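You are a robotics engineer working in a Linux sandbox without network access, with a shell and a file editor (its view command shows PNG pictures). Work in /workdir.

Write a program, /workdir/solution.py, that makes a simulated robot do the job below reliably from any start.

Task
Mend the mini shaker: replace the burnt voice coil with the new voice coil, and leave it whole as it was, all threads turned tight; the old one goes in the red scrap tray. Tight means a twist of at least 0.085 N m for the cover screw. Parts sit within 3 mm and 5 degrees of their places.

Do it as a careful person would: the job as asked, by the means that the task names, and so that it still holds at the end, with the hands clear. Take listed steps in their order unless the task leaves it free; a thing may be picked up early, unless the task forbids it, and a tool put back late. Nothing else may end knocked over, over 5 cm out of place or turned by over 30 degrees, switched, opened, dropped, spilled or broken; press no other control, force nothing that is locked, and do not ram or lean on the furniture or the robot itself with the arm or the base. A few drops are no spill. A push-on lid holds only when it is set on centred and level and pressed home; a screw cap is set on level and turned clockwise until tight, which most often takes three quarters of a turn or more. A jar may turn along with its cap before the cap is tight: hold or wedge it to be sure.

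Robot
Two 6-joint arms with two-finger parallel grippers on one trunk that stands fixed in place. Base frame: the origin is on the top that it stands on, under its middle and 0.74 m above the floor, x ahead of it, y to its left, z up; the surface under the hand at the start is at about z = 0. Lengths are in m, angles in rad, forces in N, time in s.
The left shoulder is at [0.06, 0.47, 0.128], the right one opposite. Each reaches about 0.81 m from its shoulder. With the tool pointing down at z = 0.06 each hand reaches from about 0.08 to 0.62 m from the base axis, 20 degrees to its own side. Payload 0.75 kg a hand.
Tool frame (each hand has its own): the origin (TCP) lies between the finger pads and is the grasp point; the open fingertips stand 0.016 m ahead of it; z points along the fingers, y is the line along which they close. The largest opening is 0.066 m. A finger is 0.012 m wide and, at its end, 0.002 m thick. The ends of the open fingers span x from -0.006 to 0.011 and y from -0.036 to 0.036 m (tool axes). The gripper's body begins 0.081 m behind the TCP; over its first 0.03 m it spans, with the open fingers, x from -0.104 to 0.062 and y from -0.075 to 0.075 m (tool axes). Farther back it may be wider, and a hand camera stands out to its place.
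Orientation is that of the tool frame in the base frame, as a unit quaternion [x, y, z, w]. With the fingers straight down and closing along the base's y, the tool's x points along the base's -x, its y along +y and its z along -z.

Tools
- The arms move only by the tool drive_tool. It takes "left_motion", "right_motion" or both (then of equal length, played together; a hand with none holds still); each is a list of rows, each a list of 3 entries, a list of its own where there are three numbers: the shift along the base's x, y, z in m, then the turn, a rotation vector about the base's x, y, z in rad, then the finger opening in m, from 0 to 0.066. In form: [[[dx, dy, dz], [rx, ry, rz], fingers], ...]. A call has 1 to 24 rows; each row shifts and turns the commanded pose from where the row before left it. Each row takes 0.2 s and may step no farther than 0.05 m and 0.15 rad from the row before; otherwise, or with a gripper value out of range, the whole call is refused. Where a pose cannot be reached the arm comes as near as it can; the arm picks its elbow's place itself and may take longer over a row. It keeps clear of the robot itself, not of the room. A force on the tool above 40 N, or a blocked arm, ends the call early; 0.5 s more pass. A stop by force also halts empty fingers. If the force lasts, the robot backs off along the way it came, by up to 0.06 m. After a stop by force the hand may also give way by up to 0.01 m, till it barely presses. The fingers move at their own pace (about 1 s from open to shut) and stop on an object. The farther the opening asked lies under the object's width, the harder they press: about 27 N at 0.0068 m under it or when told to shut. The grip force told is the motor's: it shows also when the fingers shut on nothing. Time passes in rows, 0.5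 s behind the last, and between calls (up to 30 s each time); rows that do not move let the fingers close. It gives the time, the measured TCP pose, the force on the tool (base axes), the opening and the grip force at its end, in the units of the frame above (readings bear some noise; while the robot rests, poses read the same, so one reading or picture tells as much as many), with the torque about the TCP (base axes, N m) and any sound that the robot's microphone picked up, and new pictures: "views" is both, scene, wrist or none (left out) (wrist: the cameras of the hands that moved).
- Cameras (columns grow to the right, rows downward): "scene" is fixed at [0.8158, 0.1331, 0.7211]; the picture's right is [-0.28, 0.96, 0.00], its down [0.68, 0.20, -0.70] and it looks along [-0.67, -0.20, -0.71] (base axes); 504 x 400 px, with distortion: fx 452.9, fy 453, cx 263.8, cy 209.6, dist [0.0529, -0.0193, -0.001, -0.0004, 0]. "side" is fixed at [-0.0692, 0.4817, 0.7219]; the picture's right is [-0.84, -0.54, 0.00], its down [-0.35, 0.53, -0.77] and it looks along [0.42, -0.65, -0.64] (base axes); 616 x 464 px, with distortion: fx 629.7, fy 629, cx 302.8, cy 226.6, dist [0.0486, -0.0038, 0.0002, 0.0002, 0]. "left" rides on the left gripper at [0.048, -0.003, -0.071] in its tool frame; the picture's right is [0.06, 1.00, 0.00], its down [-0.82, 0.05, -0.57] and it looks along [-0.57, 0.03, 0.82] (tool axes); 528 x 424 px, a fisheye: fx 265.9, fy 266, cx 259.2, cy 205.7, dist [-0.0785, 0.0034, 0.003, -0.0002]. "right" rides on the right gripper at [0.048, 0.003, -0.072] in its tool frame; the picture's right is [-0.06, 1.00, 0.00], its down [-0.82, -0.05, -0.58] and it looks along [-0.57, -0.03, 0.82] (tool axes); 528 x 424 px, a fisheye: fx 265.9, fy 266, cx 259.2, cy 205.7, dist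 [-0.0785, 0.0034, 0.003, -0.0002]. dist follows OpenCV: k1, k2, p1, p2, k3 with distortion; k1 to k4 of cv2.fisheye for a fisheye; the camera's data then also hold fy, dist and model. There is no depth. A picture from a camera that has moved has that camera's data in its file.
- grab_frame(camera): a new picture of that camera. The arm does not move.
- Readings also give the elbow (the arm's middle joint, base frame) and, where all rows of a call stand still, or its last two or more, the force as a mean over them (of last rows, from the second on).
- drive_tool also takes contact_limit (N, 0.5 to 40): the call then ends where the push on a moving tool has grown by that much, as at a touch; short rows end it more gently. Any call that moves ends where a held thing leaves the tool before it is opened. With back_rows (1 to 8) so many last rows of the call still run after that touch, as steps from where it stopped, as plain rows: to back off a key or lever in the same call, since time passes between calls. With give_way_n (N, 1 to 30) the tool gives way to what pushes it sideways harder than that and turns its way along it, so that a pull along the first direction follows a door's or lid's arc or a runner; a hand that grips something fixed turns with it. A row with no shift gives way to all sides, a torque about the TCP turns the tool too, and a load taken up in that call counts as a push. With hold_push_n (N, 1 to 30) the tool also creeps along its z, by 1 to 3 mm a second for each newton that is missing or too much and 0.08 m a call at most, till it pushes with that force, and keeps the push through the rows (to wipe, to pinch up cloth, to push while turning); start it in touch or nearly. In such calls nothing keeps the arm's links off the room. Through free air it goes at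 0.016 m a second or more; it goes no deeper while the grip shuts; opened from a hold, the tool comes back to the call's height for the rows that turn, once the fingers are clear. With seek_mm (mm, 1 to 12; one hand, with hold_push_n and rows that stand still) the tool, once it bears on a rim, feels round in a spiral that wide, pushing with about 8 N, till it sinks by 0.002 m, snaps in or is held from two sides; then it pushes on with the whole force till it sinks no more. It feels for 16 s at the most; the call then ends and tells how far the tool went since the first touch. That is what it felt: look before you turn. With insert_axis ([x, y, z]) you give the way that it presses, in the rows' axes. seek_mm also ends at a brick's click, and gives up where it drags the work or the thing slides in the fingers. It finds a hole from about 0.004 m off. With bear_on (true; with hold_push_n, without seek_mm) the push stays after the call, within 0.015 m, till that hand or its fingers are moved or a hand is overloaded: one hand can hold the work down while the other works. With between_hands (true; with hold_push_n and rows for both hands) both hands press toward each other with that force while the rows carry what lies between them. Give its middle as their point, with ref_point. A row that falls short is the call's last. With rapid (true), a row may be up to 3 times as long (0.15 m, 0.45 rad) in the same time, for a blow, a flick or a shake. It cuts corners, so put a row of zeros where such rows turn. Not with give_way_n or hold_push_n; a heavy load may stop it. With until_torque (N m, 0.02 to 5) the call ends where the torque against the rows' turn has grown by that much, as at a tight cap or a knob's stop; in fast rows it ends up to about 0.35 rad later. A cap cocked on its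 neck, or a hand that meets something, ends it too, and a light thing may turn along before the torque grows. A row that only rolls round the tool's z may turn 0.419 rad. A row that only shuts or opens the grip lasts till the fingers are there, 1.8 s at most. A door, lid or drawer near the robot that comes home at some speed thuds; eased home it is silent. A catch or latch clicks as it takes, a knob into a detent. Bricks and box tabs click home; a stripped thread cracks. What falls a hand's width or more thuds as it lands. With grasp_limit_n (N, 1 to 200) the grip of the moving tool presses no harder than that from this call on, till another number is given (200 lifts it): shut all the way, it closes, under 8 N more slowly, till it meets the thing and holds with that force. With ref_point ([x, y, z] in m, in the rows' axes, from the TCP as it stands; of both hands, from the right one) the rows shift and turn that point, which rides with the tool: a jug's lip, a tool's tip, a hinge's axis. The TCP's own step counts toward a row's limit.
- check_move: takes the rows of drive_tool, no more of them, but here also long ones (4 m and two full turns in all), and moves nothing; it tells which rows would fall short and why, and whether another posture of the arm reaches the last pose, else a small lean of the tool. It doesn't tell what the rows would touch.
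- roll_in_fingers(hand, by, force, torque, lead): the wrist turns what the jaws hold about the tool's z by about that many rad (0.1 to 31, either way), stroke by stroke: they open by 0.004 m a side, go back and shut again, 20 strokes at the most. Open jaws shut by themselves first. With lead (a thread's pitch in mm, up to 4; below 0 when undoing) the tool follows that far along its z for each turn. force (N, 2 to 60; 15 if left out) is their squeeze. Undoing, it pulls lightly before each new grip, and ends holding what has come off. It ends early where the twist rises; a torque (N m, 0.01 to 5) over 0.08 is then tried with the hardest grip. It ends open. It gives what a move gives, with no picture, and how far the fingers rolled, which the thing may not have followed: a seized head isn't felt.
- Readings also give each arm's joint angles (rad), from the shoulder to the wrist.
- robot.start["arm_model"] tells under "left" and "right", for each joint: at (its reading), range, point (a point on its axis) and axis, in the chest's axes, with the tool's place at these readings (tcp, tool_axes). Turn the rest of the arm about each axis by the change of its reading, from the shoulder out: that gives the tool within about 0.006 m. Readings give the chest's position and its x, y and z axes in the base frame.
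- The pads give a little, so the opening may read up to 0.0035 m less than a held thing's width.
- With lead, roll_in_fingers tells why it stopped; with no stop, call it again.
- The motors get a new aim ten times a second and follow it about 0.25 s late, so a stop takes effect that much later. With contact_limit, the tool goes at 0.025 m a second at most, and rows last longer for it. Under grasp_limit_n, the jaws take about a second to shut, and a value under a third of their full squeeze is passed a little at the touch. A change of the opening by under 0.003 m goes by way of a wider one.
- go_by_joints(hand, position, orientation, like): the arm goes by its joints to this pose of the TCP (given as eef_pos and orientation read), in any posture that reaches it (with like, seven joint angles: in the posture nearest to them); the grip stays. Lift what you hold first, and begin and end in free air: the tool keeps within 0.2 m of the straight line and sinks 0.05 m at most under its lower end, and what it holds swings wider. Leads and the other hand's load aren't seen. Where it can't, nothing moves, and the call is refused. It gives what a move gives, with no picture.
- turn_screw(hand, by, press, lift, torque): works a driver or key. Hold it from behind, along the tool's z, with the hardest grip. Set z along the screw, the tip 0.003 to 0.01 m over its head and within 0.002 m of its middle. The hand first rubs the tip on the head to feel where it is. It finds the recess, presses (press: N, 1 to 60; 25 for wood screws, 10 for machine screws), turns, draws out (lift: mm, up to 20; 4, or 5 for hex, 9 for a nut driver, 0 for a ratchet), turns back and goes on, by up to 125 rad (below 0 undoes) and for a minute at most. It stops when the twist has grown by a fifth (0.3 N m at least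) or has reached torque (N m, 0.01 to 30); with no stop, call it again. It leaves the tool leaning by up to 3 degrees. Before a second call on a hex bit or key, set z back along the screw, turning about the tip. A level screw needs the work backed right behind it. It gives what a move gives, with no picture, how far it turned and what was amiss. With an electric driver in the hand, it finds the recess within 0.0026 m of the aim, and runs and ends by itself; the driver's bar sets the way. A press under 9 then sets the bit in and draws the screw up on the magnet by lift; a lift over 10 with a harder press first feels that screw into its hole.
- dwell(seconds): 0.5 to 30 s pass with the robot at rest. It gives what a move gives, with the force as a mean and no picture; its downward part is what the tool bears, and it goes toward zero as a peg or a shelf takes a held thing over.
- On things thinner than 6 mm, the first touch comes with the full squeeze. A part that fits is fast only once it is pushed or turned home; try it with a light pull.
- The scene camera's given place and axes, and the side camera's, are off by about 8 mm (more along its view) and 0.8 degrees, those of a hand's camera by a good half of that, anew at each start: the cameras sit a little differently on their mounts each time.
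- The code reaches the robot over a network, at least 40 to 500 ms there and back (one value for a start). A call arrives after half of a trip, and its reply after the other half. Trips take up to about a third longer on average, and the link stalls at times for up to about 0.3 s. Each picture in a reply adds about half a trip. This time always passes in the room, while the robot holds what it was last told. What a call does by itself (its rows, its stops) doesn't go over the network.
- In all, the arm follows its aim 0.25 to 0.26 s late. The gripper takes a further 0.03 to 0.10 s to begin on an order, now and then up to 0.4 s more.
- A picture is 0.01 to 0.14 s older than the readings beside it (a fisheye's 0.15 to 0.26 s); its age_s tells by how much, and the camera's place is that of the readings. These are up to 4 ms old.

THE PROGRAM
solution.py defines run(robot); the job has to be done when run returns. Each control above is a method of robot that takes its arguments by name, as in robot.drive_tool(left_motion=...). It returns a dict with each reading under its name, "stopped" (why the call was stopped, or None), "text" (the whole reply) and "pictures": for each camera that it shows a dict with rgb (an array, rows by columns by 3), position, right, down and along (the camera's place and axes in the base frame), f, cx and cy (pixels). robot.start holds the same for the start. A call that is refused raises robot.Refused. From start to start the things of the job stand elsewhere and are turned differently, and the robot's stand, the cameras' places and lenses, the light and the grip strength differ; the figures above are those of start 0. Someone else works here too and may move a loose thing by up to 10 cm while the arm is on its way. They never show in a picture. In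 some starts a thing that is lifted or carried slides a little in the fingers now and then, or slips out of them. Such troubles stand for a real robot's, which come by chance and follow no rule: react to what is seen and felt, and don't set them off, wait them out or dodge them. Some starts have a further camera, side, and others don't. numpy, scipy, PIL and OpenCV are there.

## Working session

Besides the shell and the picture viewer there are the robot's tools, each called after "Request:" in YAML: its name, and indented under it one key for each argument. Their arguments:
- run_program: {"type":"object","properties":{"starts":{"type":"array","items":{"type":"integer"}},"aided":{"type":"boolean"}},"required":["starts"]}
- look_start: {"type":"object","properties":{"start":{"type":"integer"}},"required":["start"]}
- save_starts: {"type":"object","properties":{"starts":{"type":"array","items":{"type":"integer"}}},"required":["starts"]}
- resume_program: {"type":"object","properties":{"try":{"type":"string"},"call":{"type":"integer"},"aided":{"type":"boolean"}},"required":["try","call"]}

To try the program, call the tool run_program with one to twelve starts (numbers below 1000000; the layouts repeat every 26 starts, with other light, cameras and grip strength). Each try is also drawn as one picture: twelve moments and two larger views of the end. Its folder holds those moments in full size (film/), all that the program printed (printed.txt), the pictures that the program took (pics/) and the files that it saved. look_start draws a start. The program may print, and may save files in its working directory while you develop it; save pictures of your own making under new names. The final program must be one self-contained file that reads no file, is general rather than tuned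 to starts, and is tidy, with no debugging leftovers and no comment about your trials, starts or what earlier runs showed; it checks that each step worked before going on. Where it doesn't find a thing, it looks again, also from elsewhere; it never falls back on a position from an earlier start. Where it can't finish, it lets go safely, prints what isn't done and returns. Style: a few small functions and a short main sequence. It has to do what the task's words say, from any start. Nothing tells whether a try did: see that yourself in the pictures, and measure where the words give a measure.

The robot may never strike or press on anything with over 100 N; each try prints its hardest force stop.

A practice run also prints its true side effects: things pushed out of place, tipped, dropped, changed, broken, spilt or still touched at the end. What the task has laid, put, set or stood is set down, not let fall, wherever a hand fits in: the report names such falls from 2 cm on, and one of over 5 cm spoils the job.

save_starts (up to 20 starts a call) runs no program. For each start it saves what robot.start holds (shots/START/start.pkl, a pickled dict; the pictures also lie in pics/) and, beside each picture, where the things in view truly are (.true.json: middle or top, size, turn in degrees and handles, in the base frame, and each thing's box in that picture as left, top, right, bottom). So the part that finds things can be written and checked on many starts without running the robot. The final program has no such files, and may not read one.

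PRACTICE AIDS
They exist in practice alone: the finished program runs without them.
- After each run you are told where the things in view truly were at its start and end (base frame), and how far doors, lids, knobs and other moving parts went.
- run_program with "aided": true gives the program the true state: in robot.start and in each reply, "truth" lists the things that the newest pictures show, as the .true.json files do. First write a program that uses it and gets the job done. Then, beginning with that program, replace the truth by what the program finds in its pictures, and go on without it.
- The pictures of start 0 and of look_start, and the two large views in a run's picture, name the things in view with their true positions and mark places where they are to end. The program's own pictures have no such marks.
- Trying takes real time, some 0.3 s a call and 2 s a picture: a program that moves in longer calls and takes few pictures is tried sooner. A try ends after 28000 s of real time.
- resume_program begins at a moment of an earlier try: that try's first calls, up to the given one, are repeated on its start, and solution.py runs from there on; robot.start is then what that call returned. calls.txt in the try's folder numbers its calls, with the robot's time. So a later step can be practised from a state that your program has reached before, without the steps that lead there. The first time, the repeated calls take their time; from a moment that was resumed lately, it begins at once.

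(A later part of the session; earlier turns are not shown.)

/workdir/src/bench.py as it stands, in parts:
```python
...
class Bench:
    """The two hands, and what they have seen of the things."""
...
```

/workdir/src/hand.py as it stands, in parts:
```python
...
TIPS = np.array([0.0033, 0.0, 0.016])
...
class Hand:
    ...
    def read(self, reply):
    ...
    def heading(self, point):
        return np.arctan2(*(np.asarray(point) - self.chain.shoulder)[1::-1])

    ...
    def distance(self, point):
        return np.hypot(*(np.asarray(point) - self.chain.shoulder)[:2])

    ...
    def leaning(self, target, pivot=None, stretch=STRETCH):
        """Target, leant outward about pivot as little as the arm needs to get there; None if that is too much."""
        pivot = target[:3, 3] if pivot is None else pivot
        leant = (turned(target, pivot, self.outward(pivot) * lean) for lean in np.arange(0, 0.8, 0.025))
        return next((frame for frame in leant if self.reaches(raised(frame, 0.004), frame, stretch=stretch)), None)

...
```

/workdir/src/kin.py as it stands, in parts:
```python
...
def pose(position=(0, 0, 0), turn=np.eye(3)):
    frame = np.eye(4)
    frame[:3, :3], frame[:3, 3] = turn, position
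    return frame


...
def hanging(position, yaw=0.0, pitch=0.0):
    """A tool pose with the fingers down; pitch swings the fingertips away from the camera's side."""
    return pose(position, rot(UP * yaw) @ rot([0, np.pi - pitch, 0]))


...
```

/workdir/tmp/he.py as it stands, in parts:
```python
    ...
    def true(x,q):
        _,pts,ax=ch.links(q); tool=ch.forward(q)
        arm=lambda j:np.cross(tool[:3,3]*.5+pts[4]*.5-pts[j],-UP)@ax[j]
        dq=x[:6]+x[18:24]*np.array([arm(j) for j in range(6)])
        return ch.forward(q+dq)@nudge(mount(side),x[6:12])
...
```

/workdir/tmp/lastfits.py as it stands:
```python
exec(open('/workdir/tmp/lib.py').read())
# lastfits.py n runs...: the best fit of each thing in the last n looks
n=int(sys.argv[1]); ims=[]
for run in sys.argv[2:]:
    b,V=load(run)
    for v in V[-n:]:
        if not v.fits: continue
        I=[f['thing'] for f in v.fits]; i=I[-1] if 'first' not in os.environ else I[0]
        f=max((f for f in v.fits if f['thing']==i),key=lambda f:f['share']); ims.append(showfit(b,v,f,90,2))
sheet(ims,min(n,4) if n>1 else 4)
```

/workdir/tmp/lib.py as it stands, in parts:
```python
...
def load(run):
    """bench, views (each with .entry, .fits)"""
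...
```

```bash
cd /workdir; cat > tmp/calls.py <<'E'
exec(open('/workdir/tmp/lib.py').read())
L=pickle.load(open('/workdir/runs/'+sys.argv[1]+'/log.pkl','rb')); a,b=int(sys.argv[2]),int(sys.argv[3])
for e in L:
    if e['name']=='drive_tool' and a<=e['n']<=b and 'at' in e:
        r=e['reply']; s=e['side']; rows=e['args'][s+'_motion']
        print(e['n'],'%.0f'%r['time'],'/'.join(e['who'][:3]),len(rows),'tcp',(e['at'][:3,3]*1e3).round(1),'q6 %.2f'%e['q'][5],'slack',(e['slack']*1e3).round().astype(int),'w %.1f'%(r[s+'_gripper_width']*1e3),r['stopped'] or '', [l for l in r['text'].split('\n') if not l.startswith(('left_','right_','chest','time'))] if 'text' in os.environ else '')
E
text=1 python3 tmp/calls.py 037_start11 60 70;  text=1 python3 tmp/calls.py 037_start14 64 70; python3 -c "
import pickle; s=pickle.load(open('/workdir/shots/0/start.pkl','rb')); print(s['arm_model']['left']['range'],s['arm_model']['right']['range'])"; grep -n -A14 Traceback runs/037_start11/say.txt | grep -E "line|  " | head -20
```

```text
61 114 roll/face/stroke 1 tcp [317.5 121.  107.9] q6 -2.15 slack [-5  2 -7  5  5  2] w 17.6  ["left joints allow a turn about the tool's z of: [0.873, -5.061]"]
62 117 move/settle/stroke 9 tcp [318.8 122.   95. ] q6 -2.70 slack [ -5  -2  -1   5   4 -10] w 17.6  ["left joints allow a turn about the tool's z of: [0.349, -5.76]"]
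63 118 trim/settle/stroke 3 tcp [319.2 122.9  94.6] q6 -2.70 slack [-1  0 -2 -1  4 -3] w 17.6  ["left joints allow a turn about the tool's z of: [0.349, -5.76]"]
64 119 open_to/stroke/spin 1 tcp [319.8 124.1  94.3] q6 -2.70 slack [ 0  1 -4  4  0  0] w 8.6  ["left joints allow a turn about the tool's z of: [0.349, -5.76]"]
65 120 roll/stroke/spin 14 tcp [320.9 125.1  94.4] q6 -3.06 slack [  -2    2   -5   25   -9 1246] w 8.3  ['left hand out of reach, approached as far as the arm can: row 2 (row 2: joint 6 at its end (1 is at the shoulder); short by 0.003 m and 0.401 rad)', "left joints allow a turn about the tool's z of: [0.0, -6.109]"]
66 121 open_to/stroke/spin 1 tcp [317.4 122.5  94.6] q6 -3.06 slack [ -13    2   -5   28   -9 1244] w 18.4  ["left joints allow a turn about the tool's z of: [0.0, -6.109]"]
67 122 roll/face/gauge 14 tcp [317.3 122.5  94.9] q6 -3.06 slack [ -15    3   -6   30  -20 2020] w 18.4  ['left hand out of reach, approached as far as the arm can: row 1 (row 1: joint 6 at its end (1 is at the shoulder); short by 0.002 m and 0.384 rad)', "left joints allow a turn about the tool's z of: [0.0, -6.109]"]
69 123 roll/face/stroke 1 tcp [317.2 122.7  94.9] q6 -3.06 slack [ -16    4   -7   35  -14 1651] w 18.4  ['left hand out of reach, approached as far as the arm can: row 1 (row 1: joint 6 at its end (1 is at the shoulder); short by 0.001 m and 0.367 rad)', "left joints allow a turn about the tool's z of: [0.0, -6.109]"]
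64 120 move/go/approach 3 tcp [270.  101.5 132.4] q6 -0.03 slack [ -3 -22   9   1  -4  10] w 17.7  ["left joints allow a turn about the tool's z of: [2.967, -2.967]"]
65 122 move/go/approach 4 tcp [269.5 101.2 111. ] q6 -0.01 slack [-3 11  2 -2  5 -7] w 17.7  ["left joints allow a turn about the tool's z of: [2.967, -2.967]"]
66 123 relax/approach/spin 1 tcp [269.8 100.7 111. ] q6 -0.01 slack [0 0 0 0 3 0] w 17.7  ["left joints allow a turn about the tool's z of: [2.967, -2.967]"]
67 125 roll/face/gauge 7 tcp [268.8 105.3 111.2] q6 2.68 slack [ 0  0  1  0  9 11] w 17.7  ["left joints allow a turn about the tool's z of: [5.76, -0.349]"]
69 126 roll/face/stroke 14 tcp [268.8 106.1 111.2] q6 3.05 slack [    9     2    -2   -26    -1 -1237] w 17.7  ['left hand out of reach, approached as far as the arm can: row 2 (row 2: joint 6 at its end (1 is at the shoulder); short by 0.003 m and 0.401 rad)', "left joints allow a turn about the tool's z of: [6.109, 0.0]"]
[[-3.05433, 3.05433], [-1.81514, 1.22173], [0.0, 0.0], [0.03491, 3.10669], [-3.05433, 3.05433], [-1.8326, 2.19911], [-3.05433, 3.05433]] [[-3.05433, 3.05433], [-1.81514, 1.22173], [0.0, 0.0], [0.03491, 3.10669], [-3.05433, 3.05433], [-1.8326, 2.19911], [-3.05433, 3.05433]]
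64-  File "solution.py", line 1331, in run
65-    try: main(Spy(robot))
66-         ~~~~^^^^^^^^^^^^
67-  File "solution.py", line 1356, in run
68-    for s in b.screws: undo(b, s)
69-                       ~~~~^^^^^^
70-  File "solution.py", line 1206, in undo
71-    spin(bench, screw, -STROKE, lambda height: height > 0.005, 3)
72-    ~~~~^^^^^^^^^^^^^^^^^^^^^^^^^^^^^^^^^^^^^^^^^^^^^^^^^^^^^^^^^
73-  File "solution.py", line 1199, in spin
74-    stroke(hand, screw, angle)
75-    ~~~~~~^^^^^^^^^^^^^^^^^^^^
76-  File "solution.py", line 1186, in stroke
77-    hand.settle(astride(hand, screw, hand.heading(screw.point()) + angle / 2), 0.0008, 0.0012 + max(rise(screw), 0) / 3)
```

```bash
cd /workdir; for s in 0 4; do grep -B14 Traceback runs/037_start$s/say.txt | cut -c1-170; done; grep -E "lowered|gauge|KEPT|plan" runs/037_start21/say.txt | cut -c1-120 | awk '/gauge/{printf "%.1f ", $NF*1000; next}{print}'; python3 tmp/lastfits.py 2 037_start0 037_start4 037_start21
```

```text
[218 392]   fit cover screw 0.94 at [ 275.6 -129.1   76.6] yaw 94 tilt 0.4 moved [-0.1 -0.1  3.3  0.  -0.  -0. ]
[218 392]   fit cover screw 0.94 at [ 275.6 -129.1   76.7] yaw 94 tilt 0.4 moved [-0.1 -0.   1.4  0.  -0.   0. ]
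[218 392] gauge cover screw -> 0.0062891970518661995
[223 402] KEPT undone 223
[223 402] plan cover -> ('right', array([ 1.07,  0.  , -0.21]))
[227 411]   fit shaker 0.98 at [273.1 -85.1  38.1] yaw 95 tilt 0.0 moved [ 1.1  0.2  0.1  0.1 -0.4  0.1]
[229 413]   fit shaker 0.91 at [272.8 -84.9  38.1] yaw 95 tilt 0.1 moved [-0.3  0.1 -0.   0.  -0.1  0. ]
[236 424]   fit cover 0.62 at [273.  -84.7 130.6] yaw 95 tilt 0.4 moved [ 0.1  0.2  0.2 -0.1  0.1 -0.2]
[236 424] pick cover -> None
[240 430]   fit cover 0.78 at [ 235.1 -272.    61.4] yaw 82 tilt 0.7 moved [-0.  -0.   0.   0.1 -0.   0. ]
[242 432]   fit cover 0.80 at [ 234.4 -269.5   22.1] yaw 83 tilt 0.2 moved [ 0. -0.  0. -0.  0. -0.]
[251 446] lowered from [0.6 0.6 7.1] miss [ 2.4  3.2 -1.4  0.8 -0.7 -0.9]
[253 447]   fit cover 0.51 at [ 236.2 -266.3   12.2] yaw 79 tilt 0.2 moved [-1.2 -1.3  1.5 -0.9  0.8 -1.9]
[253 447]   fit cover 0.52 at [ 236.2 -266.3   12.1] yaw 79 tilt 0.2 moved [-1.2 -1.3  1.5 -0.9  0.8 -2.1]
[253 447] Traceback (most recent call last):
[347 530]   fit new coil 0.73 at [ 272.9 -101.4   93.9] yaw 24 tilt 0.2 moved [ 0.   0.1 -0.2 -0.   0.1  0. ]
[347 530]   fit shaker 0.83 at [ 272.6 -101.8   37.9] yaw 57 tilt 0.2 moved [-0.4 -0.9  0.2 -0.   0.  -0.1]
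[366 555] lowered from [-0.4 -0.1 18.8] miss [ 0.4  0.2 -0.8  0.4 -0.2 -0.1]
[368 556]   fit new coil 0.94 at [ 273.1 -101.1   72.2] yaw 24 tilt 0.4 moved [-0.  -0.1 -0.2 -0.8  0.6  0. ]
[368 556]   fit shaker 0.77 at [ 272.7 -101.8   37.8] yaw 57 tilt 0.1 moved [ 0.1  0.  -0.2 -0.1  0.1 -0. ]
[368 556] sink new coil -> None
[371 559]   fit new coil 0.92 at [ 272.8 -101.4   72.4] yaw 24 tilt 0.1 moved [-0.3 -0.3  0.2  0.3 -0.3  0. ]
[371 559]   fit shaker 0.80 at [ 272.5 -102.    37.8] yaw 57 tilt 0.1 moved [-0.3 -0.2  0.  -0.1 -0.1  0.1]
[371 559] sits new coil -> True
[371 559] KEPT coil 371
[371 559] plan flexure ring -> ('right', array([ 1.15,  0.  , -0.11]))
[373 561]   fit shaker 0.94 at [ 272.5 -102.1   38.1] yaw 58 tilt 0.1 moved [-0.  -0.1  0.3  0.1 -0.   0.5]
[375 564]   fit flexure ring 0.89 at [ 169.5 -227.7   10. ] yaw 64 tilt 0.1 moved [-0.2  0.1 -0.4 -0.1 -0.   0.1]
[377 566]   fit flexure ring 0.06 at [ 171.5 -220.5   15.1] yaw 64 tilt 0.2 moved [ 1.9  7.2  5.1  0.2 -0.   0. ]
[377 566] Traceback (most recent call last):
[53 106] KEPT surveyed 53
-0.2 0.7 1.5 2.3 3.2 4.2 4.9 5.7 5.8 5.8 -0.3 0.5 1.3 1.9 2.5 2.3 5.0 5.7 5.7 5.6 [242 428] KEPT undone 242
[242 428] plan cover -> ('right', array([ 0.89,  0.1 , -0.21]))
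[274 478] lowered from [0.4 0.5 7.9] miss [ 1.4  0.7  1.   0.2 -0.3 -0.4]
[279 482] plan flexure ring -> ('right', array([3.69, 0.  , 0.3 ]))
[314 536] lowered from [ 0.5 -0.8  6.5] miss [ 0.   0.8  2.1  0.2 -0.2 -0.1]
[319 541] KEPT open 319
[319 541] plan burnt coil -> ('left', array([-0.98,  0.4 ,  0.19]))
[361 608] lowered from [ 0.2 -0.6  7.4] miss [ 0.4 -2.3  0.9 -0.6 -0.3 -0.6]
[366 613] KEPT empty 366
[366 613] plan new coil -> ('right', array([0.36, 0.1 , 0.53]))
[405 676] lowered from [-0.2  0.2 21. ] miss [ 1.4  1.7 -0.1  0.5 -0.4  0.2]
[410 681] KEPT coil 410
[410 681] plan flexure ring -> ('right', array([ 3.99,  0.  , -0.32]))
[454 748] lowered from [-0.  -0.  43.2] miss [-0.2 -0.2  0.   0.1  0.  -0.3]
[459 753] KEPT ring 459
[459 753] plan cover -> ('right', array([0.67, 0.1 , 0.21]))
[487 797] lowered from [-0.3  0.  18.7] miss [-0.2 -0.1 18.4  0.3 -0.2  0. ]
[505 821] lowered from [-0.3  0.4 18.9] miss [ 0.7  0.2  7.8  0.1 -0.2 -0.2]
[518 837] lowered from [-0.1 -0.2 11.6] miss [ 0.2  0.7 -0.   0.3 -0.   0.2]
[523 842] KEPT closed 523
5.9 5.1 4.2 3.2 2.2 1.4 
```

View /workdir/tmp/m.png

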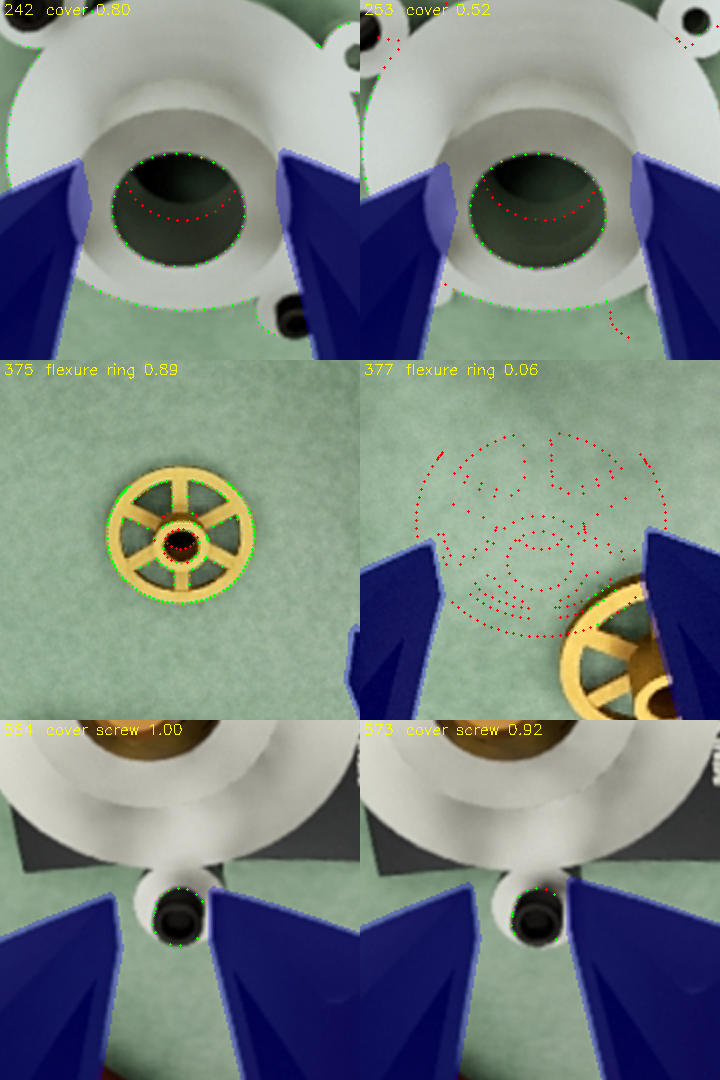

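```bash
cd /workdir; python3 tmp/calls.py 037_start0 240 253 | cut -c1-150; python3 tmp/calls.py 037_start21 555 578| cut -c1-150; grep -E "fit shaker|gauge|STOP" runs/037_start21/say.txt | tail -14 | cut -c1-130; python3 tmp/calls.py 037_start4 372 377 | cut -c1-150
```

```text
241 432 move/sink/g 7 tcp [ 236.8 -266.7   38.4] q6 -0.00 slack [-2 15  6  1 -2  5] w 37.8  
243 434 move/settle/sink 4 tcp [ 236.6 -266.6   35.1] q6 0.00 slack [-4 17  2 -1 -1 -1] w 37.8  
244 436 trim/settle/sink 3 tcp [ 237.6 -267.1   34.9] q6 0.01 slack [ 0  0  0  0 -3  0] w 37.8  
245 437 trim/settle/sink 3 tcp [ 237.9 -266.7   35.2] q6 0.01 slack [ 0  1  0  0 -1  2] w 37.8  
246 439 lower/_lowered/sink 3 tcp [ 237.7 -267.    33.2] q6 0.01 slack [ 0 16  0  0  1 -4] w 37.8  
247 440 lower/_lowered/sink 3 tcp [ 237.4 -267.1   30.9] q6 0.01 slack [ 0 14  1  0  3  3] w 37.8  
248 441 lower/_lowered/sink 3 tcp [ 236.7 -267.8   28.5] q6 0.01 slack [ 0 13  1 -2  1 -4] w 37.8  
249 443 move/lower/_lowered 4 tcp [ 238.7 -265.4   28. ] q6 0.01 slack [-4 17  9  3  0 -9] w 37.8  
250 444 move/lower/_lowered 4 tcp [ 239.1 -265.    27.5] q6 0.03 slack [ -4  21  11   3  -3 -23] w 37.4  
251 446 move/lower/_lowered 4 tcp [ 239.8 -264.1   26.7] q6 0.02 slack [ -3  26  10   1   2 -18] w 35.7  
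252 447 relax/sink/g 1 tcp [ 239.9 -263.    26.8] q6 0.02 slack [-2  1 -1  0  5 -1] w 35.7  
555 892 open_to/stroke/spin 1 tcp [374.3 -14.4  95. ] q6 2.68 slack [-1  4 -6 -4 -2  8] w 18.6  
556 894 roll/face/gauge 10 tcp [375.1  -7.4  99. ] q6 -1.14 slack [ 0  3  5 -1 -3 -5] w 18.6  
558 896 roll/face/stroke 4 tcp [373.4 -12.   96. ] q6 -2.71 slack [ 0  4 -3 -3  2 -5] w 18.6  
559 898 trim/settle/stroke 3 tcp [371.7 -12.2  95. ] q6 -2.71 slack [ 0  0 -3  0  6 -1] w 18.6  
560 899 open_to/stroke/spin 1 tcp [371.7 -12.3  95. ] q6 -2.71 slack [ 0  0 -3  0  0  2] w 8.7  
561 903 roll/stroke/spin 14 tcp [371.5 -14.2  96. ] q6 2.68 slack [ -3   1  -1  -1 -12   9] w 8.0  
562 904 open_to/stroke/spin 1 tcp [372.1 -13.8  96.2] q6 2.69 slack [-3  1  0  1 -9  0] w 17.9  
563 906 roll/face/gauge 10 tcp [372.9  -7.8  98.9] q6 -1.17 slack [ 0  1  6  0 -9  0] w 17.9  
565 908 roll/face/stroke 4 tcp [371.8 -10.6  97. ] q6 -2.71 slack [ 0  2  0 -3  4 -6] w 17.9  
566 910 move/settle/stroke 4 tcp [369.  -13.2  95.7] q6 -2.71 slack [ 3 15 -2 -5 -4  2] w 17.9  
567 912 trim/settle/stroke 3 tcp [368.9 -13.4  95.8] q6 -2.71 slack [-1  0  0  1 -5 -1] w 17.9  
568 913 trim/settle/stroke 3 tcp [370.  -12.4  95.1] q6 -2.70 slack [ 0  0 -3  0  6 -1] w 17.9  
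569 914 open_to/stroke/spin 1 tcp [369.7 -12.3  95.1] q6 -2.71 slack [ 0  1 -4 -1  0  6] w 8.4  
570 917 roll/stroke/spin 14 tcp [368.9 -13.6  96. ] q6 2.69 slack [ -5  -1   3   1 -14  10] w 8.0  
571 918 open_to/stroke/spin 1 tcp [370.  -12.9  96. ] q6 2.69 slack [-4 -2  3  1 -9  5] w 17.9  
572 921 roll/face/gauge 10 tcp [371.1  -9.   97. ] q6 -1.18 slack [ -1  -1   5   6 -11  -5] w 17.9  
574 923 roll/face/stroke 4 tcp [368.8 -11.6  95.6] q6 -2.71 slack [-1 -1  1 -4 -4 -2] w 17.9  
575 925 trim/settle/stroke 3 tcp [367.3 -14.2  95.6] q6 -2.71 slack [ 0  1 -1  4 -3 -2] w 17.9  
576 926 trim/settle/stroke 3 tcp [366.4 -13.5  95.7] q6 -2.71 slack [ 0  0  0  0 -4  3] w 17.9  
577 927 open_to/stroke/spin 1 tcp [366.2 -13.3  95.7] q6 -2.71 slack [ 0  0  0 -2  0  0] w 8.0  
578 930 roll/stroke/spin 14 tcp [372.9 -13.5  98.7] q6 1.27 slack [10 22 14 -6 -6 11] w 0.0 stopped in row 12 (right hand): the held thing left the to
[525 844]   fit shaker 0.95 at [404.5 -48.   38.5] yaw 119 tilt 0.2 moved [ 0.3 -0.1  0.  -0.1 -0.   0.2]
[530 849]   fit shaker 0.95 at [403.9 -49.   38.1] yaw 119 tilt 0.2 moved [-0.6 -1.  -0.4 -0.   0.   0.1]
[530 849] gauge cover screw -> 0.005860371007089272
[542 869]   fit shaker 0.96 at [402.2 -46.8  38. ] yaw 120 tilt 0.1 moved [-1.7  2.2 -0.1  0.1 -0.2  1.4]
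[542 869] gauge cover screw -> 0.00509972431140405
[549 881]   fit shaker 0.96 at [400.7 -46.9  38.4] yaw 121 tilt 0.1 moved [-1.5 -0.1  0.4 -0.   0.   1.1]
[549 881] gauge cover screw -> 0.004203764298816819
[557 894]   fit shaker 0.94 at [398.8 -46.8  38. ] yaw 122 tilt 0.1 moved [-1.9  0.1 -0.4 -0.  -0.   1.2]
[557 894] gauge cover screw -> 0.003190853357178096
[564 906]   fit shaker 0.95 at [397.6 -46.9  37.9] yaw 124 tilt 0.1 moved [-1.2 -0.  -0.1 -0.   0.   1.5]
[564 906] gauge cover screw -> 0.002213900277941563
[573 921]   fit shaker 0.94 at [395.9 -46.3  38. ] yaw 125 tilt 0.1 moved [-1.7  0.6  0.   0.  -0.1  1.5]
[573 921] gauge cover screw -> 0.0013968953547466374
[578 930] STOPPED stopped in row 12 (right hand): the held thing left the tool; the commanded pose is now the measured one
372 561 move/go/inspect 5 tcp [ 278.4 -100.   166.9] q6 0.02 slack [  0 -13   4   0  -5   3] w 65.5  
374 564 move/go/inspect 9 tcp [ 170.4 -235.1  145.3] q6 0.02 slack [-1  6  4  1 -2 -1] w 65.5  
376 566 move/go/pick 6 tcp [ 169.2 -224.5   56.4] q6 0.04 slack [ -4   0   7  -2   0 -10] w 36.6  
```

```bash
cd /workdir; cat tmp/drv.py; for s in 0 4; do grep -E "lowered|gauge|KEPT|plan|STOP" runs/037_start$s/say.txt | cut -c1-120 | awk '/gauge/{printf "%.1f ", $NF*1000; next}{print}'; done; grep -E "fit shaker" runs/037_start21/say.txt | sed -n '8,34p' | cut -c1-100
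```

```text
exec(open('/workdir/tmp/lib.py').read())
# drv.py run from to thing height : tool pose relative to a point on the thing's axis
run,a,z,I,H=sys.argv[1],int(sys.argv[2]),int(sys.argv[3]),int(sys.argv[4]),float(sys.argv[5])
b=Bench(_R); L=pickle.load(open(f'/workdir/runs/{run}/log.pkl','rb'))
for e in L:
    if 'N' in e and a<=e['N']<=z:
        restore(b,e['things']); t=b.things[I]; s=e['side']; r=e['reply']; at=e['at']
        p=t.point(H); rows=e['args'][s+'_motion']
        print(e['N'],s[0],'/'.join(e['who'][:3]),len(rows),'in tool',(apply(inv(at),p)*1e3).round(1),'tcp',(at[:3,3]*1e3).round(1),'yaw %.0f lean %.1f'%(np.degrees(yaw_of(at)),np.degrees(np.arccos(-at[2,2]))),'w %.1f'%(r[s+'_gripper_width']*1e3),'slack',(e['slack']*1e3).round().astype(int),'tw %.2f'%r[s+'_wrist_torque'][2],'F',np.round(r[s+'_contact_force']).astype(int),'STOP' if r['stopped'] else '')
[49 100] KEPT surveyed 49
-0.1 0.7 1.6 2.3 3.2 4.2 4.9 5.7 6.2 6.3 -0.1 0.6 1.5 2.6 3.3 4.3 5.1 5.9 6.3 [223 402] KEPT undone 223
[223 402] plan cover -> ('right', array([ 1.07,  0.  , -0.21]))
[251 446] lowered from [0.6 0.6 7.1] miss [ 2.4  3.2 -1.4  0.8 -0.7 -0.9]
    r = f(*a, **k); say(name, *[x.name for x in a if isinstance(x, Thing)], '->', r if name != 'plan' or r is None else 
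[51 95] KEPT surveyed 51
0.1 0.7 1.6 2.5 3.2 4.1 5.0 5.8 6.4 6.3 0.1 0.9 1.6 2.4 3.3 4.4 5.2 6.0 5.6 [217 359] KEPT undone 217
[217 359] plan cover -> ('right', array([1.05, 0.  , 0.33]))
[249 403] lowered from [0.2 0.  6. ] miss [-0.5  0.8 -1.5  0.3  0.  -0.3]
[254 408] plan flexure ring -> ('right', array([1.05, 0.  , 0.09]))
[280 442] lowered from [0.2 1.  7.5] miss [-0.5  0.4 -0.3  0.3  0.1 -0.3]
[285 446] KEPT open 285
[285 446] plan burnt coil -> ('left', array([-1.21,  0.4 ,  0.41]))
[322 498] lowered from [ 0.4 -0.3  8. ] miss [ 0.3 -1.2  1.6 -0.4 -0.4  0.1]
[327 502] KEPT empty 327
[327 502] plan new coil -> ('right', array([0.63, 0.  , 0.42]))
[366 555] lowered from [-0.4 -0.1 18.8] miss [ 0.4  0.2 -0.8  0.4 -0.2 -0.1]
[371 559] KEPT coil 371
[371 559] plan flexure ring -> ('right', array([ 1.15,  0.  , -0.11]))
    r = f(*a, **k); say(name, *[x.name for x in a if isinstance(x, Thing)], '->', r if name != 'plan' or r is None else 
[6 11]   fit shaker 0.54 at [413.3 -43.5  33.5] yaw 27 tilt 5.2 moved [ 5.1  6.2 -4.5 -2.3  4.6 -3.3
[6 11]   fit shaker 0.59 at [413.5 -43.3  33.4] yaw 117 tilt 0.8 moved [ 4.6  7.7 -4.6 -0.5  0.7 12.
[6 11]   fit shaker 0.57 at [413.3 -43.3  33.6] yaw 117 tilt 0.5 moved [10.2  6.4 -4.4 -0.4  0.3 -2.
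[6 11]   fit shaker 0.53 at [413.2 -43.5  33.5] yaw 27 tilt 5.3 moved [ 9.8  7.1 -4.5 -2.3  4.7 -3.2
[6 11]   fit shaker 0.57 at [413.1 -43.4  33.8] yaw 117 tilt 0.3 moved [  6.2   6.   -4.2  -0.2  -0.
[6 11]   fit shaker 0.59 at [413.6 -43.3  33.2] yaw 117 tilt 1.0 moved [ 0.1  0.  -0.2 -0.1  0.2  0.
[8 14]   fit shaker 0.09 at [ 327.8 -372.9   40.6] yaw 94 tilt 8.1 moved [-0.4 -0.8  2.6  2.4 -7.7  
[8 14]   fit shaker 0.22 at [ 325.  -379.9   31.7] yaw -7 tilt 2.0 moved [-2.4 -7.6 -6.3  1.7 -1.  -
[8 14]   fit shaker 0.78 at [410.8 -44.   36.2] yaw 117 tilt 0.9 moved [ 0.5  5.9 -1.8  0.3 -0.8 -2.
[8 14]   fit shaker 0.17 at [ 328.5 -358.7   35.6] yaw 117 tilt 2.8 moved [-1.1 13.7 -2.4 -1.8 -2.2 
[8 14]   fit shaker 0.77 at [410.8 -44.   36.1] yaw 117 tilt 0.8 moved [-0.7  7.  -1.9  0.2 -0.8 12.
[8 14]   fit shaker 0.21 at [ 324.  -374.2   39.8] yaw 84 tilt 5.2 moved [-4.4 -3.5  1.8  4.6 -2.3  
[8 14]   fit shaker 0.79 at [410.7 -44.   36.2] yaw 117 tilt 0.9 moved [-0. -0.  0.  0. -0. -0.]
[10 19]   fit shaker 0.98 at [410.6 -44.1  37.2] yaw 118 tilt 0.5 moved [ 1.7  1.8 -0.8  0.2 -0.5 -2
[10 19]   fit shaker 0.77 at [410.6 -44.1  37.3] yaw 28 tilt 0.6 moved [ 3.1  1.4 -0.7  0.2 -0.5 -2.
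[10 19]   fit shaker 0.98 at [410.6 -44.1  37.2] yaw 118 tilt 0.5 moved [ 2.1  2.  -0.8  0.1 -0.5 12
[10 19]   fit shaker 0.77 at [410.6 -44.1  37.3] yaw 28 tilt 0.6 moved [ 3.4  1.2 -0.7  0.2 -0.6 12.
[10 19]   fit shaker 0.98 at [410.6 -44.1  37.2] yaw 118 tilt 0.5 moved [  1.9   1.1  -0.8   0.3  -0
[10 19]   fit shaker 0.77 at [410.6 -44.1  37.3] yaw 28 tilt 0.6 moved [  2.9   1.4  -0.7   0.3  -0.
[10 19]   fit shaker 0.98 at [410.6 -44.1  37.2] yaw 118 tilt 0.5 moved [ 0.  0. -0.  0. -0. -0.]
[12 23]   fit shaker 0.88 at [407.6 -46.4  36.8] yaw 117 tilt 0.6 moved [ 0.9 -0.6 -1.2  0.4 -0.5 -0
[14 28]   fit shaker 0.98 at [408.1 -46.4  37.4] yaw 117 tilt 0.2 moved [-0.   0.1 -0.6  0.1 -0.2  0
[17 36]   fit shaker 0.95 at [406.7 -47.   38.4] yaw 117 tilt 0.1 moved [-0.9 -0.2  0.4 -0.1  0.1  0
[19 40]   fit shaker 0.96 at [407.1 -47.2  37.5] yaw 117 tilt 0.1 moved [-0.3 -0.6 -0.5 -0.1 -0.  -0
[22 49]   fit shaker 0.78 at [406.7 -49.4  39.3] yaw 123 tilt 3.2 moved [ 6.5 -5.9  1.3 -2.3  2.1  3
[22 49]   fit shaker 0.62 at [406.8 -49.5  39.1] yaw 33 tilt 3.1 moved [ 6.2 -5.3  1.1 -2.2  2.2  2.
[22 49]   fit shaker 0.62 at [406.8 -49.5  39.1] yaw 33 tilt 3.1 moved [  5.1  -6.4   1.1  -2.5   1.
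```

```bash
cd /workdir; python3 tmp/drv.py 037_start21 556 578 8 0.0777 | cut -c1-170; echo; python3 tmp/drv.py 037_start21 175 215 9 0.0777 | cut -c1-170;  grep -E "fit shaker|gauge" runs/037_start21/say.txt | awk -F'[][ ]+' '$2>55 && $2<245' | grep shaker | cut -c1-125
```

```text
556 r roll/face/gauge 10 in tool [ 4.2  0.6 19.3] tcp [375.1  -7.4  99. ] yaw 120 lean 7.1 w 18.6 slack [ 0  3  5 -1 -3 -5] tw -0.02 F [4 7 2] 
558 r roll/face/stroke 4 in tool [ 1.3 -0.4 17.2] tcp [373.4 -12.   96. ] yaw -149 lean 5.8 w 18.6 slack [ 0  4 -3 -3  2 -5] tw -0.03 F [4 8 0] 
559 r trim/settle/stroke 3 in tool [ 3.   0.4 16.3] tcp [371.7 -12.2  95. ] yaw -150 lean 5.5 w 18.6 slack [ 0  0 -3  0  6 -1] tw -0.05 F [ 4  5 -1] 
560 r open_to/stroke/spin 1 in tool [ 3.   0.3 16.2] tcp [371.7 -12.3  95. ] yaw -149 lean 5.5 w 8.7 slack [ 0  0 -3  0  0  2] tw 0.04 F [ 7  8 -1] 
561 r roll/stroke/spin 14 in tool [ 3.8  2.3 17.4] tcp [371.5 -14.2  96. ] yaw -98 lean 5.0 w 8.0 slack [ -3   1  -1  -1 -12   9] tw 0.04 F [-1 -2  0] 
562 r open_to/stroke/spin 1 in tool [ 3.2  1.7 17.6] tcp [372.1 -13.8  96.2] yaw -99 lean 5.2 w 17.9 slack [-3  1  0  1 -9  0] tw 0.03 F [ 0 -1 -2] 
563 r roll/face/gauge 10 in tool [ 4.   1.  19.6] tcp [372.9  -7.8  98.9] yaw 122 lean 6.8 w 17.9 slack [ 0  1  6  0 -9  0] tw 0.05 F [1 3 0] 
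565 r roll/face/stroke 4 in tool [-0.3  1.4 18.1] tcp [371.8 -10.6  97. ] yaw -150 lean 6.0 w 17.9 slack [ 0  2  0 -3  4 -6] tw 0.04 F [ 4  8 -1] 
566 r move/settle/stroke 4 in tool [ 3.9  0.1 17.1] tcp [369.  -13.2  95.7] yaw -149 lean 4.2 w 17.9 slack [ 3 15 -2 -5 -4  2] tw -0.01 F [1 2 2] 
567 r trim/settle/stroke 3 in tool [ 4.2 -0.1 17.2] tcp [368.9 -13.4  95.8] yaw -150 lean 4.1 w 17.9 slack [-1  0  0  1 -5 -1] tw 0.01 F [ 7 10  1] 
568 r trim/settle/stroke 3 in tool [ 2.5  0.2 16.4] tcp [370.  -12.4  95.1] yaw -150 lean 4.6 w 17.9 slack [ 0  0 -3  0  6 -1] tw -0.01 F [ 8 11  3] 
569 r open_to/stroke/spin 1 in tool [ 2.8  0.5 16.4] tcp [369.7 -12.3  95.1] yaw -149 lean 4.6 w 8.4 slack [ 0  1 -4 -1  0  6] tw -0.01 F [5 6 1] 
570 r roll/stroke/spin 14 in tool [ 3.   2.9 17.4] tcp [368.9 -13.6  96. ] yaw -98 lean 4.1 w 8.0 slack [ -5  -1   3   1 -14  10] tw 0.05 F [0 1 0] 
571 r open_to/stroke/spin 1 in tool [ 2.   1.8 17.3] tcp [370.  -12.9  96. ] yaw -98 lean 4.4 w 17.9 slack [-4 -2  3  1 -9  5] tw 0.01 F [4 7 1] 
572 r roll/face/gauge 10 in tool [ 2.8  0.6 17.9] tcp [371.1  -9.   97. ] yaw 123 lean 5.5 w 17.9 slack [ -1  -1   5   6 -11  -5] tw 0.00 F [-3 -4 -2] 
574 r roll/face/stroke 4 in tool [ 0.9  0.3 16.7] tcp [368.8 -11.6  95.6] yaw -149 lean 4.5 w 17.9 slack [-1 -1  1 -4 -4 -2] tw 0.01 F [ 8 12  2] 
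575 r trim/settle/stroke 3 in tool [ 3.7 -1.2 16.9] tcp [367.3 -14.2  95.6] yaw -149 lean 3.7 w 17.9 slack [ 0  1 -1  4 -3 -2] tw 0.00 F [4 5 0] 
576 r trim/settle/stroke 3 in tool [ 4.2 -0.1 16.9] tcp [366.4 -13.5  95.7] yaw -149 lean 3.8 w 17.9 slack [ 0  0  0  0 -4  3] tw -0.02 F [ 1  2 -1] 
577 r open_to/stroke/spin 1 in tool [ 4.2  0.2 17. ] tcp [366.2 -13.3  95.7] yaw -149 lean 3.8 w 8.0 slack [ 0  0  0 -2  0  0] tw 0.01 F [3 3 0] 
578 r roll/stroke/spin 14 in tool [ 3.9  0.7 19.7] tcp [372.9 -13.5  98.7] yaw -17 lean 4.8 w 0.0 slack [10 22 14 -6 -6 11] tw -0.01 F [ 1 -1  0] STOP

175 r open_to/stroke/spin 1 in tool [ 3.7 -0.2 11.7] tcp [423.6 -86.1  95.6] yaw -159 lean 0.8 w 17.9 slack [ 1  1  2 -1 -3  1] tw 0.02 F [-7 -6 -3] 
176 r roll/face/gauge 12 in tool [ 3.   0.2 11. ] tcp [428.  -87.2  94.8] yaw -60 lean 0.7 w 17.9 slack [ 1  0  0 -2  0 11] tw 0.03 F [-5 -4 -2] 
178 r roll/face/stroke 3 in tool [ 3.5 -0.2 11.3] tcp [426.1 -87.7  95.3] yaw -109 lean 0.2 w 17.9 slack [ 0  1  1  2  1 11] tw 0.02 F [-3 -1 -1] 
179 r trim/settle/stroke 3 in tool [ 3.3  0.6 11.7] tcp [425.5 -87.3  95.7] yaw -108 lean 0.1 w 17.9 slack [ 0  0  1 -2 -2 -1] tw -0.02 F [-5 -4 -3] 
180 r open_to/stroke/spin 1 in tool [ 3.5  0.1 11.7] tcp [425.9 -87.6  95.6] yaw -108 lean 0.1 w 8.0 slack [1 0 1 0 0 7] tw -0.01 F [-2 -3  0] 
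181 r roll/stroke/spin 14 in tool [ 3.5 -0.1 12.5] tcp [424.  -85.7  96.5] yaw -159 lean 0.9 w 8.0 slack [ 1  0  4 -1 -4 -2] tw -0.03 F [-3 -2  0] 
182 r open_to/stroke/spin 1 in tool [ 3.5 -0.  12.8] tcp [424.  -85.7  96.7] yaw -159 lean 0.9 w 17.9 slack [ 1  0  4 -2 -4  5] tw -0.03 F [-6 -6 -4] 
183 r roll/face/gauge 12 in tool [ 3.  -1.2 13.3] tcp [429.4 -86.4  97.2] yaw -60 lean 1.1 w 17.9 slack [ 1  0  6  0  1 11] tw 0.02 F [3 2 1] 
185 r roll/face/stroke 3 in tool [ 2.5 -0.1 12.5] tcp [426.4 -87.   96.6] yaw -109 lean 0.3 w 17.9 slack [0 0 4 1 0 8] tw -0.01 F [6 6 2] 
186 r trim/settle/stroke 3 in tool [ 2.5 -0.1 12.5] tcp [426.4 -87.   96.7] yaw -108 lean 0.3 w 17.9 slack [ 0  0  0 -1  3  2] tw -0.03 F [5 4 1] 
187 r open_to/stroke/spin 1 in tool [ 2.2  0.6 12.5] tcp [425.8 -86.5  96.7] yaw -108 lean 0.3 w 8.0 slack [-1  0  0  0  0  0] tw -0.02 F [5 6 0] 
188 r roll/stroke/spin 14 in tool [ 2.7  0.1 13.5] tcp [424.6 -85.5  97.6] yaw -159 lean 0.8 w 8.0 slack [ 1 -1  4  0 -6 -3] tw -0.04 F [-2 -4 -1] 
189 r open_to/stroke/spin 1 in tool [ 3.2 -0.1 13.3] tcp [424.3 -85.8  97.4] yaw -159 lean 0.8 w 17.9 slack [ 1 -1  4  0 -7 -2] tw -0.01 F [-1  0  0] 
190 r roll/face/gauge 12 in tool [ 3.4 -1.6 14.7] tcp [429.9 -86.7  98.9] yaw -60 lean 1.1 w 17.9 slack [ 1 -1  9  1 -6  6] tw 0.04 F [5 4 1] 
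192 r roll/face/stroke 3 in tool [ 2.4 -1.3 13.1] tcp [427.5 -86.9  97.1] yaw -109 lean 0.5 w 17.9 slack [ 1  0  3  2  1 11] tw 0.02 F [6 6 2] 
193 r trim/settle/stroke 3 in tool [ 3.4  0.3 13.7] tcp [425.7 -87.4  97.6] yaw -108 lean 0.2 w 17.9 slack [ 0  0  2 -1 -3 -2] tw -0.01 F [-3 -3 -2] 
194 r open_to/stroke/spin 1 in tool [ 3.3  0.3 13.9] tcp [425.8 -87.3  97.8] yaw -108 lean 0.2 w 8.0 slack [0 0 3 0 0 5] tw -0.03 F [-6 -6  0] 
195 r roll/stroke/spin 14 in tool [ 3.8  0.  14.9] tcp [423.7 -85.7  98.9] yaw -159 lean 0.8 w 8.0 slack [-1 -1  8  3 -7 -5] tw -0.05 F [6 5 5] 
196 r open_to/stroke/spin 1 in tool [ 4.2 -0.5 14.9] tcp [423.5 -86.3  98.9] yaw -159 lean 0.9 w 17.9 slack [ 0  0  7  3 -9 -2] tw 0.02 F [-6 -7 -3] 
197 r roll/face/gauge 12 in tool [ 2.3 -1.2 15.3] tcp [429.1 -85.8  99.3] yaw -60 lean 1.0 w 17.9 slack [-1 -1  8  1  1 11] tw 0.02 F [ 0  0 -1] 
199 r roll/face/stroke 3 in tool [ 1.1 -0.9 14.5] tcp [426.7 -86.4  98.3] yaw -109 lean 0.4 w 17.9 slack [-1 -1  5  3  4  7] tw 0.01 F [8 7 2] 
200 r move/settle/stroke 4 in tool [ 2.7 -0.5 11.9] tcp [425.9 -87.7  95.7] yaw -108 lean 0.1 w 17.9 slack [ -1 -16  10   2  -2  -1] tw -0.01 F [ 8  7 -2] 
201 r trim/settle/stroke 3 in tool [ 2.7 -0.6 12.1] tcp [425.9 -87.7  96. ] yaw -108 lean 0.1 w 17.9 slack [ 0  0  0  1  4 -1] tw -0.02 F [ 0  0 -2] 
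202 r trim/settle/stroke 3 in tool [ 3.4 -0.  13.2] tcp [425.2 -88.2  97. ] yaw -108 lean 0.2 w 17.9 slack [ 0  0  4  1 -5  2] tw -0.04 F [-6 -7 -3] 
203 r open_to/stroke/spin 1 in tool [ 3.4 -0.  13.3] tcp [425.3 -88.2  97.1] yaw -108 lean 0.2 w 8.4 slack [0 0 4 0 0 2] tw -0.02 F [2 1 1] 
204 r roll/stroke/spin 14 in tool [ 4.3 -0.2 14.1] tcp [422.5 -86.7  98. ] yaw -159 lean 0.9 w 8.4 slack [ 0  0  6 -2 -6 -7] tw -0.03 F [ 0 -1  3] 
205 r open_to/stroke/spin 1 in tool [ 4.  -0.  14.1] tcp [422.8 -86.5  98. ] yaw -159 lean 0.9 w 18.6 slack [ 0  0  6 -2 -5 -2] tw -0.03 F [-4 -4 -2] 
206 r roll/face/gauge 12 in tool [ 2.6  0.3 13.8] tcp [427.2 -87.4  97.6] yaw -60 lean 0.5 w 18.6 slack [-1  1  4 -3  0 12] tw 0.00 F [-3 -2 -2] 
208 r roll/face/stroke 3 in tool [ 2.5  0.2 12.6] tcp [425.  -87.6  96.6] yaw -109 lean 0.1 w 18.6 slack [-2  1  1  0  5  6] tw 0.01 F [ 2  3 -1] 
209 r trim/settle/stroke 3 in tool [ 2.5  0.2 12.7] tcp [425.  -87.5  96.7] yaw -108 lean 0.1 w 18.6 slack [ 0  0  0 -3  3  2] tw -0.03 F [-1  0 -2] 
210 r trim/settle/stroke 3 in tool [ 2.3  0.1 12.9] tcp [425.2 -87.4  96.9] yaw -109 lean 0.1 w 18.6 slack [ 0  0  1 -3  3 -5] tw -0.03 F [ 0 -1 -2] 
211 r trim/settle/stroke 3 in tool [ 3.8 -0.1 13.5] tcp [424.9 -88.8  97.5] yaw -108 lean 0.5 w 18.6 slack [ 0  0  2  2 -4  4] tw -0.03 F [-6 -6 -3] 
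212 r open_to/stroke/spin 1 in tool [ 3.9  0.2 13.7] tcp [424.6 -88.8  97.8] yaw -108 lean 0.6 w 8.7 slack [-1  0  2  0 -2  4] tw -0.01 F [-7 -7  0] 
213 r roll/stroke/spin 14 in tool [ 4.9 -0.7 14.6] tcp [421.8 -87.6  98.7] yaw -159 lean 0.7 w 8.4 slack [-2  2  2  3 -7 -5] tw -0.08 F [-8 -8  0] 
214 r open_to/stroke/spin 1 in tool [ 5.6 -1.  14.7] tcp [421.3 -88.1  98.8] yaw -159 lean 0.9 w 18.6 slack [ -2   2   2   3 -11   0] tw 0.01 F [-8 -7 -2] 
215 r roll/face/gauge 12 in tool [ 2.4 -1.2 14.9] tcp [427.9 -86.7  99. ] yaw -61 lean 1.2 w 18.6 slack [-2  2  4  1  6  9] tw 0.01 F [4 5 0] 
[56 113]   fit shaker 0.95 at [407.3 -46.7  38.3] yaw 117 tilt 0.1 moved [ 0.2  0.   0.3 -0.  -0.1 -0. ]
[61 119]   fit shaker 0.95 at [406.9 -47.2  37.9] yaw 117 tilt 0.1 moved [-0.3 -0.5 -0.5  0.  -0.  -0. ]
[73 139]   fit shaker 0.96 at [406.  -47.3  38. ] yaw 118 tilt 0.1 moved [-1.  -0.1  0.1  0.1  0.   0.7]
[81 152]   fit shaker 0.96 at [405.5 -47.6  37.8] yaw 118 tilt 0.1 moved [-0.5 -0.3 -0.1 -0.   0.  -0.2]
[88 164]   fit shaker 0.93 at [405.2 -47.3  37.7] yaw 119 tilt 0.1 moved [-0.3  0.4 -0.1 -0.  -0.   1. ]
[96 178]   fit shaker 0.95 at [404.9 -47.2  38.1] yaw 119 tilt 0.1 moved [-0.3  0.1  0.3  0.   0.   0.1]
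[108 197]   fit shaker 0.96 at [404.8 -47.2  38.1] yaw 119 tilt 0.1 moved [-0.1  0.1 -0.   0.  -0.   0.3]
[116 211]   fit shaker 0.94 at [404.6 -47.2  38. ] yaw 119 tilt 0.1 moved [-0.2 -0.1 -0.1 -0.   0.   0. ]
[125 226]   fit shaker 0.94 at [405.1 -47.2  37.9] yaw 119 tilt 0.1 moved [ 0.6  0.  -0.  -0.  -0.  -0.1]
[133 239]   fit shaker 0.94 at [404.7 -47.1  38. ] yaw 119 tilt 0.1 moved [-0.4  0.2  0.1 -0.1  0.1 -0.1]
[143 255]   fit shaker 0.94 at [404.5 -47.1  37.9] yaw 119 tilt 0.1 moved [-0.2 -0.  -0.1 -0.   0.   0. ]
[154 278]   fit shaker 0.97 at [404.8 -46.1  38.5] yaw 119 tilt 0.2 moved [ 0.4  0.9  0.6 -0.1  0.   0.3]
[159 284]   fit shaker 0.96 at [405.2 -45.6  39. ] yaw 119 tilt 0.3 moved [ 0.3  0.6  0.6  0.3  0.2 -0.3]
[167 299]   fit shaker 0.92 at [405.5 -45.8  38.8] yaw 119 tilt 0.3 moved [ 0.3 -0.2 -0.3  0.  -0.  -0.2]
[177 316]   fit shaker 0.89 at [405.5 -45.6  38.9] yaw 119 tilt 0.4 moved [0.  0.2 0.2 0.1 0.  0.2]
[184 328]   fit shaker 0.88 at [405.5 -45.8  39.2] yaw 119 tilt 0.4 moved [ 0.  -0.2  0.2 -0.   0.   0. ]
[191 341]   fit shaker 0.89 at [405.5 -45.6  39. ] yaw 119 tilt 0.4 moved [-0.   0.2 -0.2 -0.  -0.   0. ]
[198 354]   fit shaker 0.93 at [404.9 -46.2  38.8] yaw 119 tilt 0.4 moved [-0.6 -0.7 -0.2 -0.1  0.1 -0.4]
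[207 368]   fit shaker 0.96 at [405.  -46.3  39. ] yaw 118 tilt 0.4 moved [ 0.1 -0.   0.2  0.  -0.1 -0.5]
[216 384]   fit shaker 0.98 at [405.1 -47.   39. ] yaw 117 tilt 0.4 moved [ 0.1 -0.7 -0.   0.   0.  -0.7]
[223 396]   fit shaker 0.97 at [404.9 -47.1  38.8] yaw 118 tilt 0.4 moved [-0.3 -0.1 -0.2  0.  -0.   0.1]
[233 412]   fit shaker 0.96 at [405.1 -47.3  39. ] yaw 118 tilt 0.5 moved [ 0.2 -0.2  0.2 -0.   0.1  0.8]
```

```bash
cd /workdir; cat > tmp/a.py <<'E'
exec(open('/workdir/tmp/lib.py').read())
b=Bench(_R)
for s in range(26):
    T=json.load(open(f'/workdir/shots/{s}/pics/000_scene.true.json'))['things']
    sh=[t for t in T if t['name']=='mini shaker body'][0]; c=np.array(sh['centre']); y=np.radians(sh['yaw']); out=[]
    for sd in (1,-1):
        p=np.r_[c[:2]+sd*.044*np.array([np.cos(y),np.sin(y)]),.0777]; h=min(b.hands,key=lambda h:h.distance(p))
        L=[np.degrees(np.arccos(-h.leaning(hanging(p,h.heading(p))@pose(-TIPS),p,st)[2,2])) for st in (.565,.585,.595)]
        if L[0]>0.1: out.append((h.side,round(h.distance(p),3),np.round(L,1)))
    co=[t for t in T if t['name']=='new voice coil']
    print(s,c[:2],out, [(t['centre'],t['tilt']) for t in co if t['tilt']>5])
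E
python3 tmp/a.py
```

```text
0 [ 0.27 -0.08] [] []
1 [ 0.32 -0.05] [] []
2 [ 0.31 -0.1 ] [] [([0.218, -0.283, 0.012], 102)]
3 [ 0.32 -0.11] [] [([0.318, -0.187, 0.016], 90)]
4 [ 0.29 -0.11] [] []
5 [ 0.36 -0.16] [] []
6 [ 0.38 -0.18] [] [([0.206, -0.325, 0.012], 102)]
7 [ 0.3 -0. ] [] []
8 [ 0.33 -0.09] [] []
9 [ 0.31 -0.02] [] []
10 [ 0.29 -0.15] [] []
11 [0.32 0.07] [] []
12 [ 0.25 -0.02] [] []
13 [ 0.2  -0.06] [] []
14 [0.29 0.06] [] []
15 [ 0.37 -0.16] [] []
16 [0.21 0.05] [] []
17 [ 0.29 -0.09] [] []
18 [ 0.39 -0.13] [] []
19 [ 0.32 -0.11] [] []
20 [ 0.28 -0.04] [] []
21 [ 0.41 -0.05] [('right', np.float64(0.567), array([8.6, 4.3, 1.4]))] []
22 [ 0.22 -0.01] [] []
23 [0.34 0.01] [] []
24 [0.3  0.05] [] []
25 [ 0.19 -0.13] [] []/workdir/tmp/a.py:8: RuntimeWarning: invalid value encountered in arccos
  L=[np.degrees(np.arccos(-h.leaning(hanging(p,h.heading(p))@pose(-TIPS),p,st)[2,2])) for st in (.565,.585,.595)]
```

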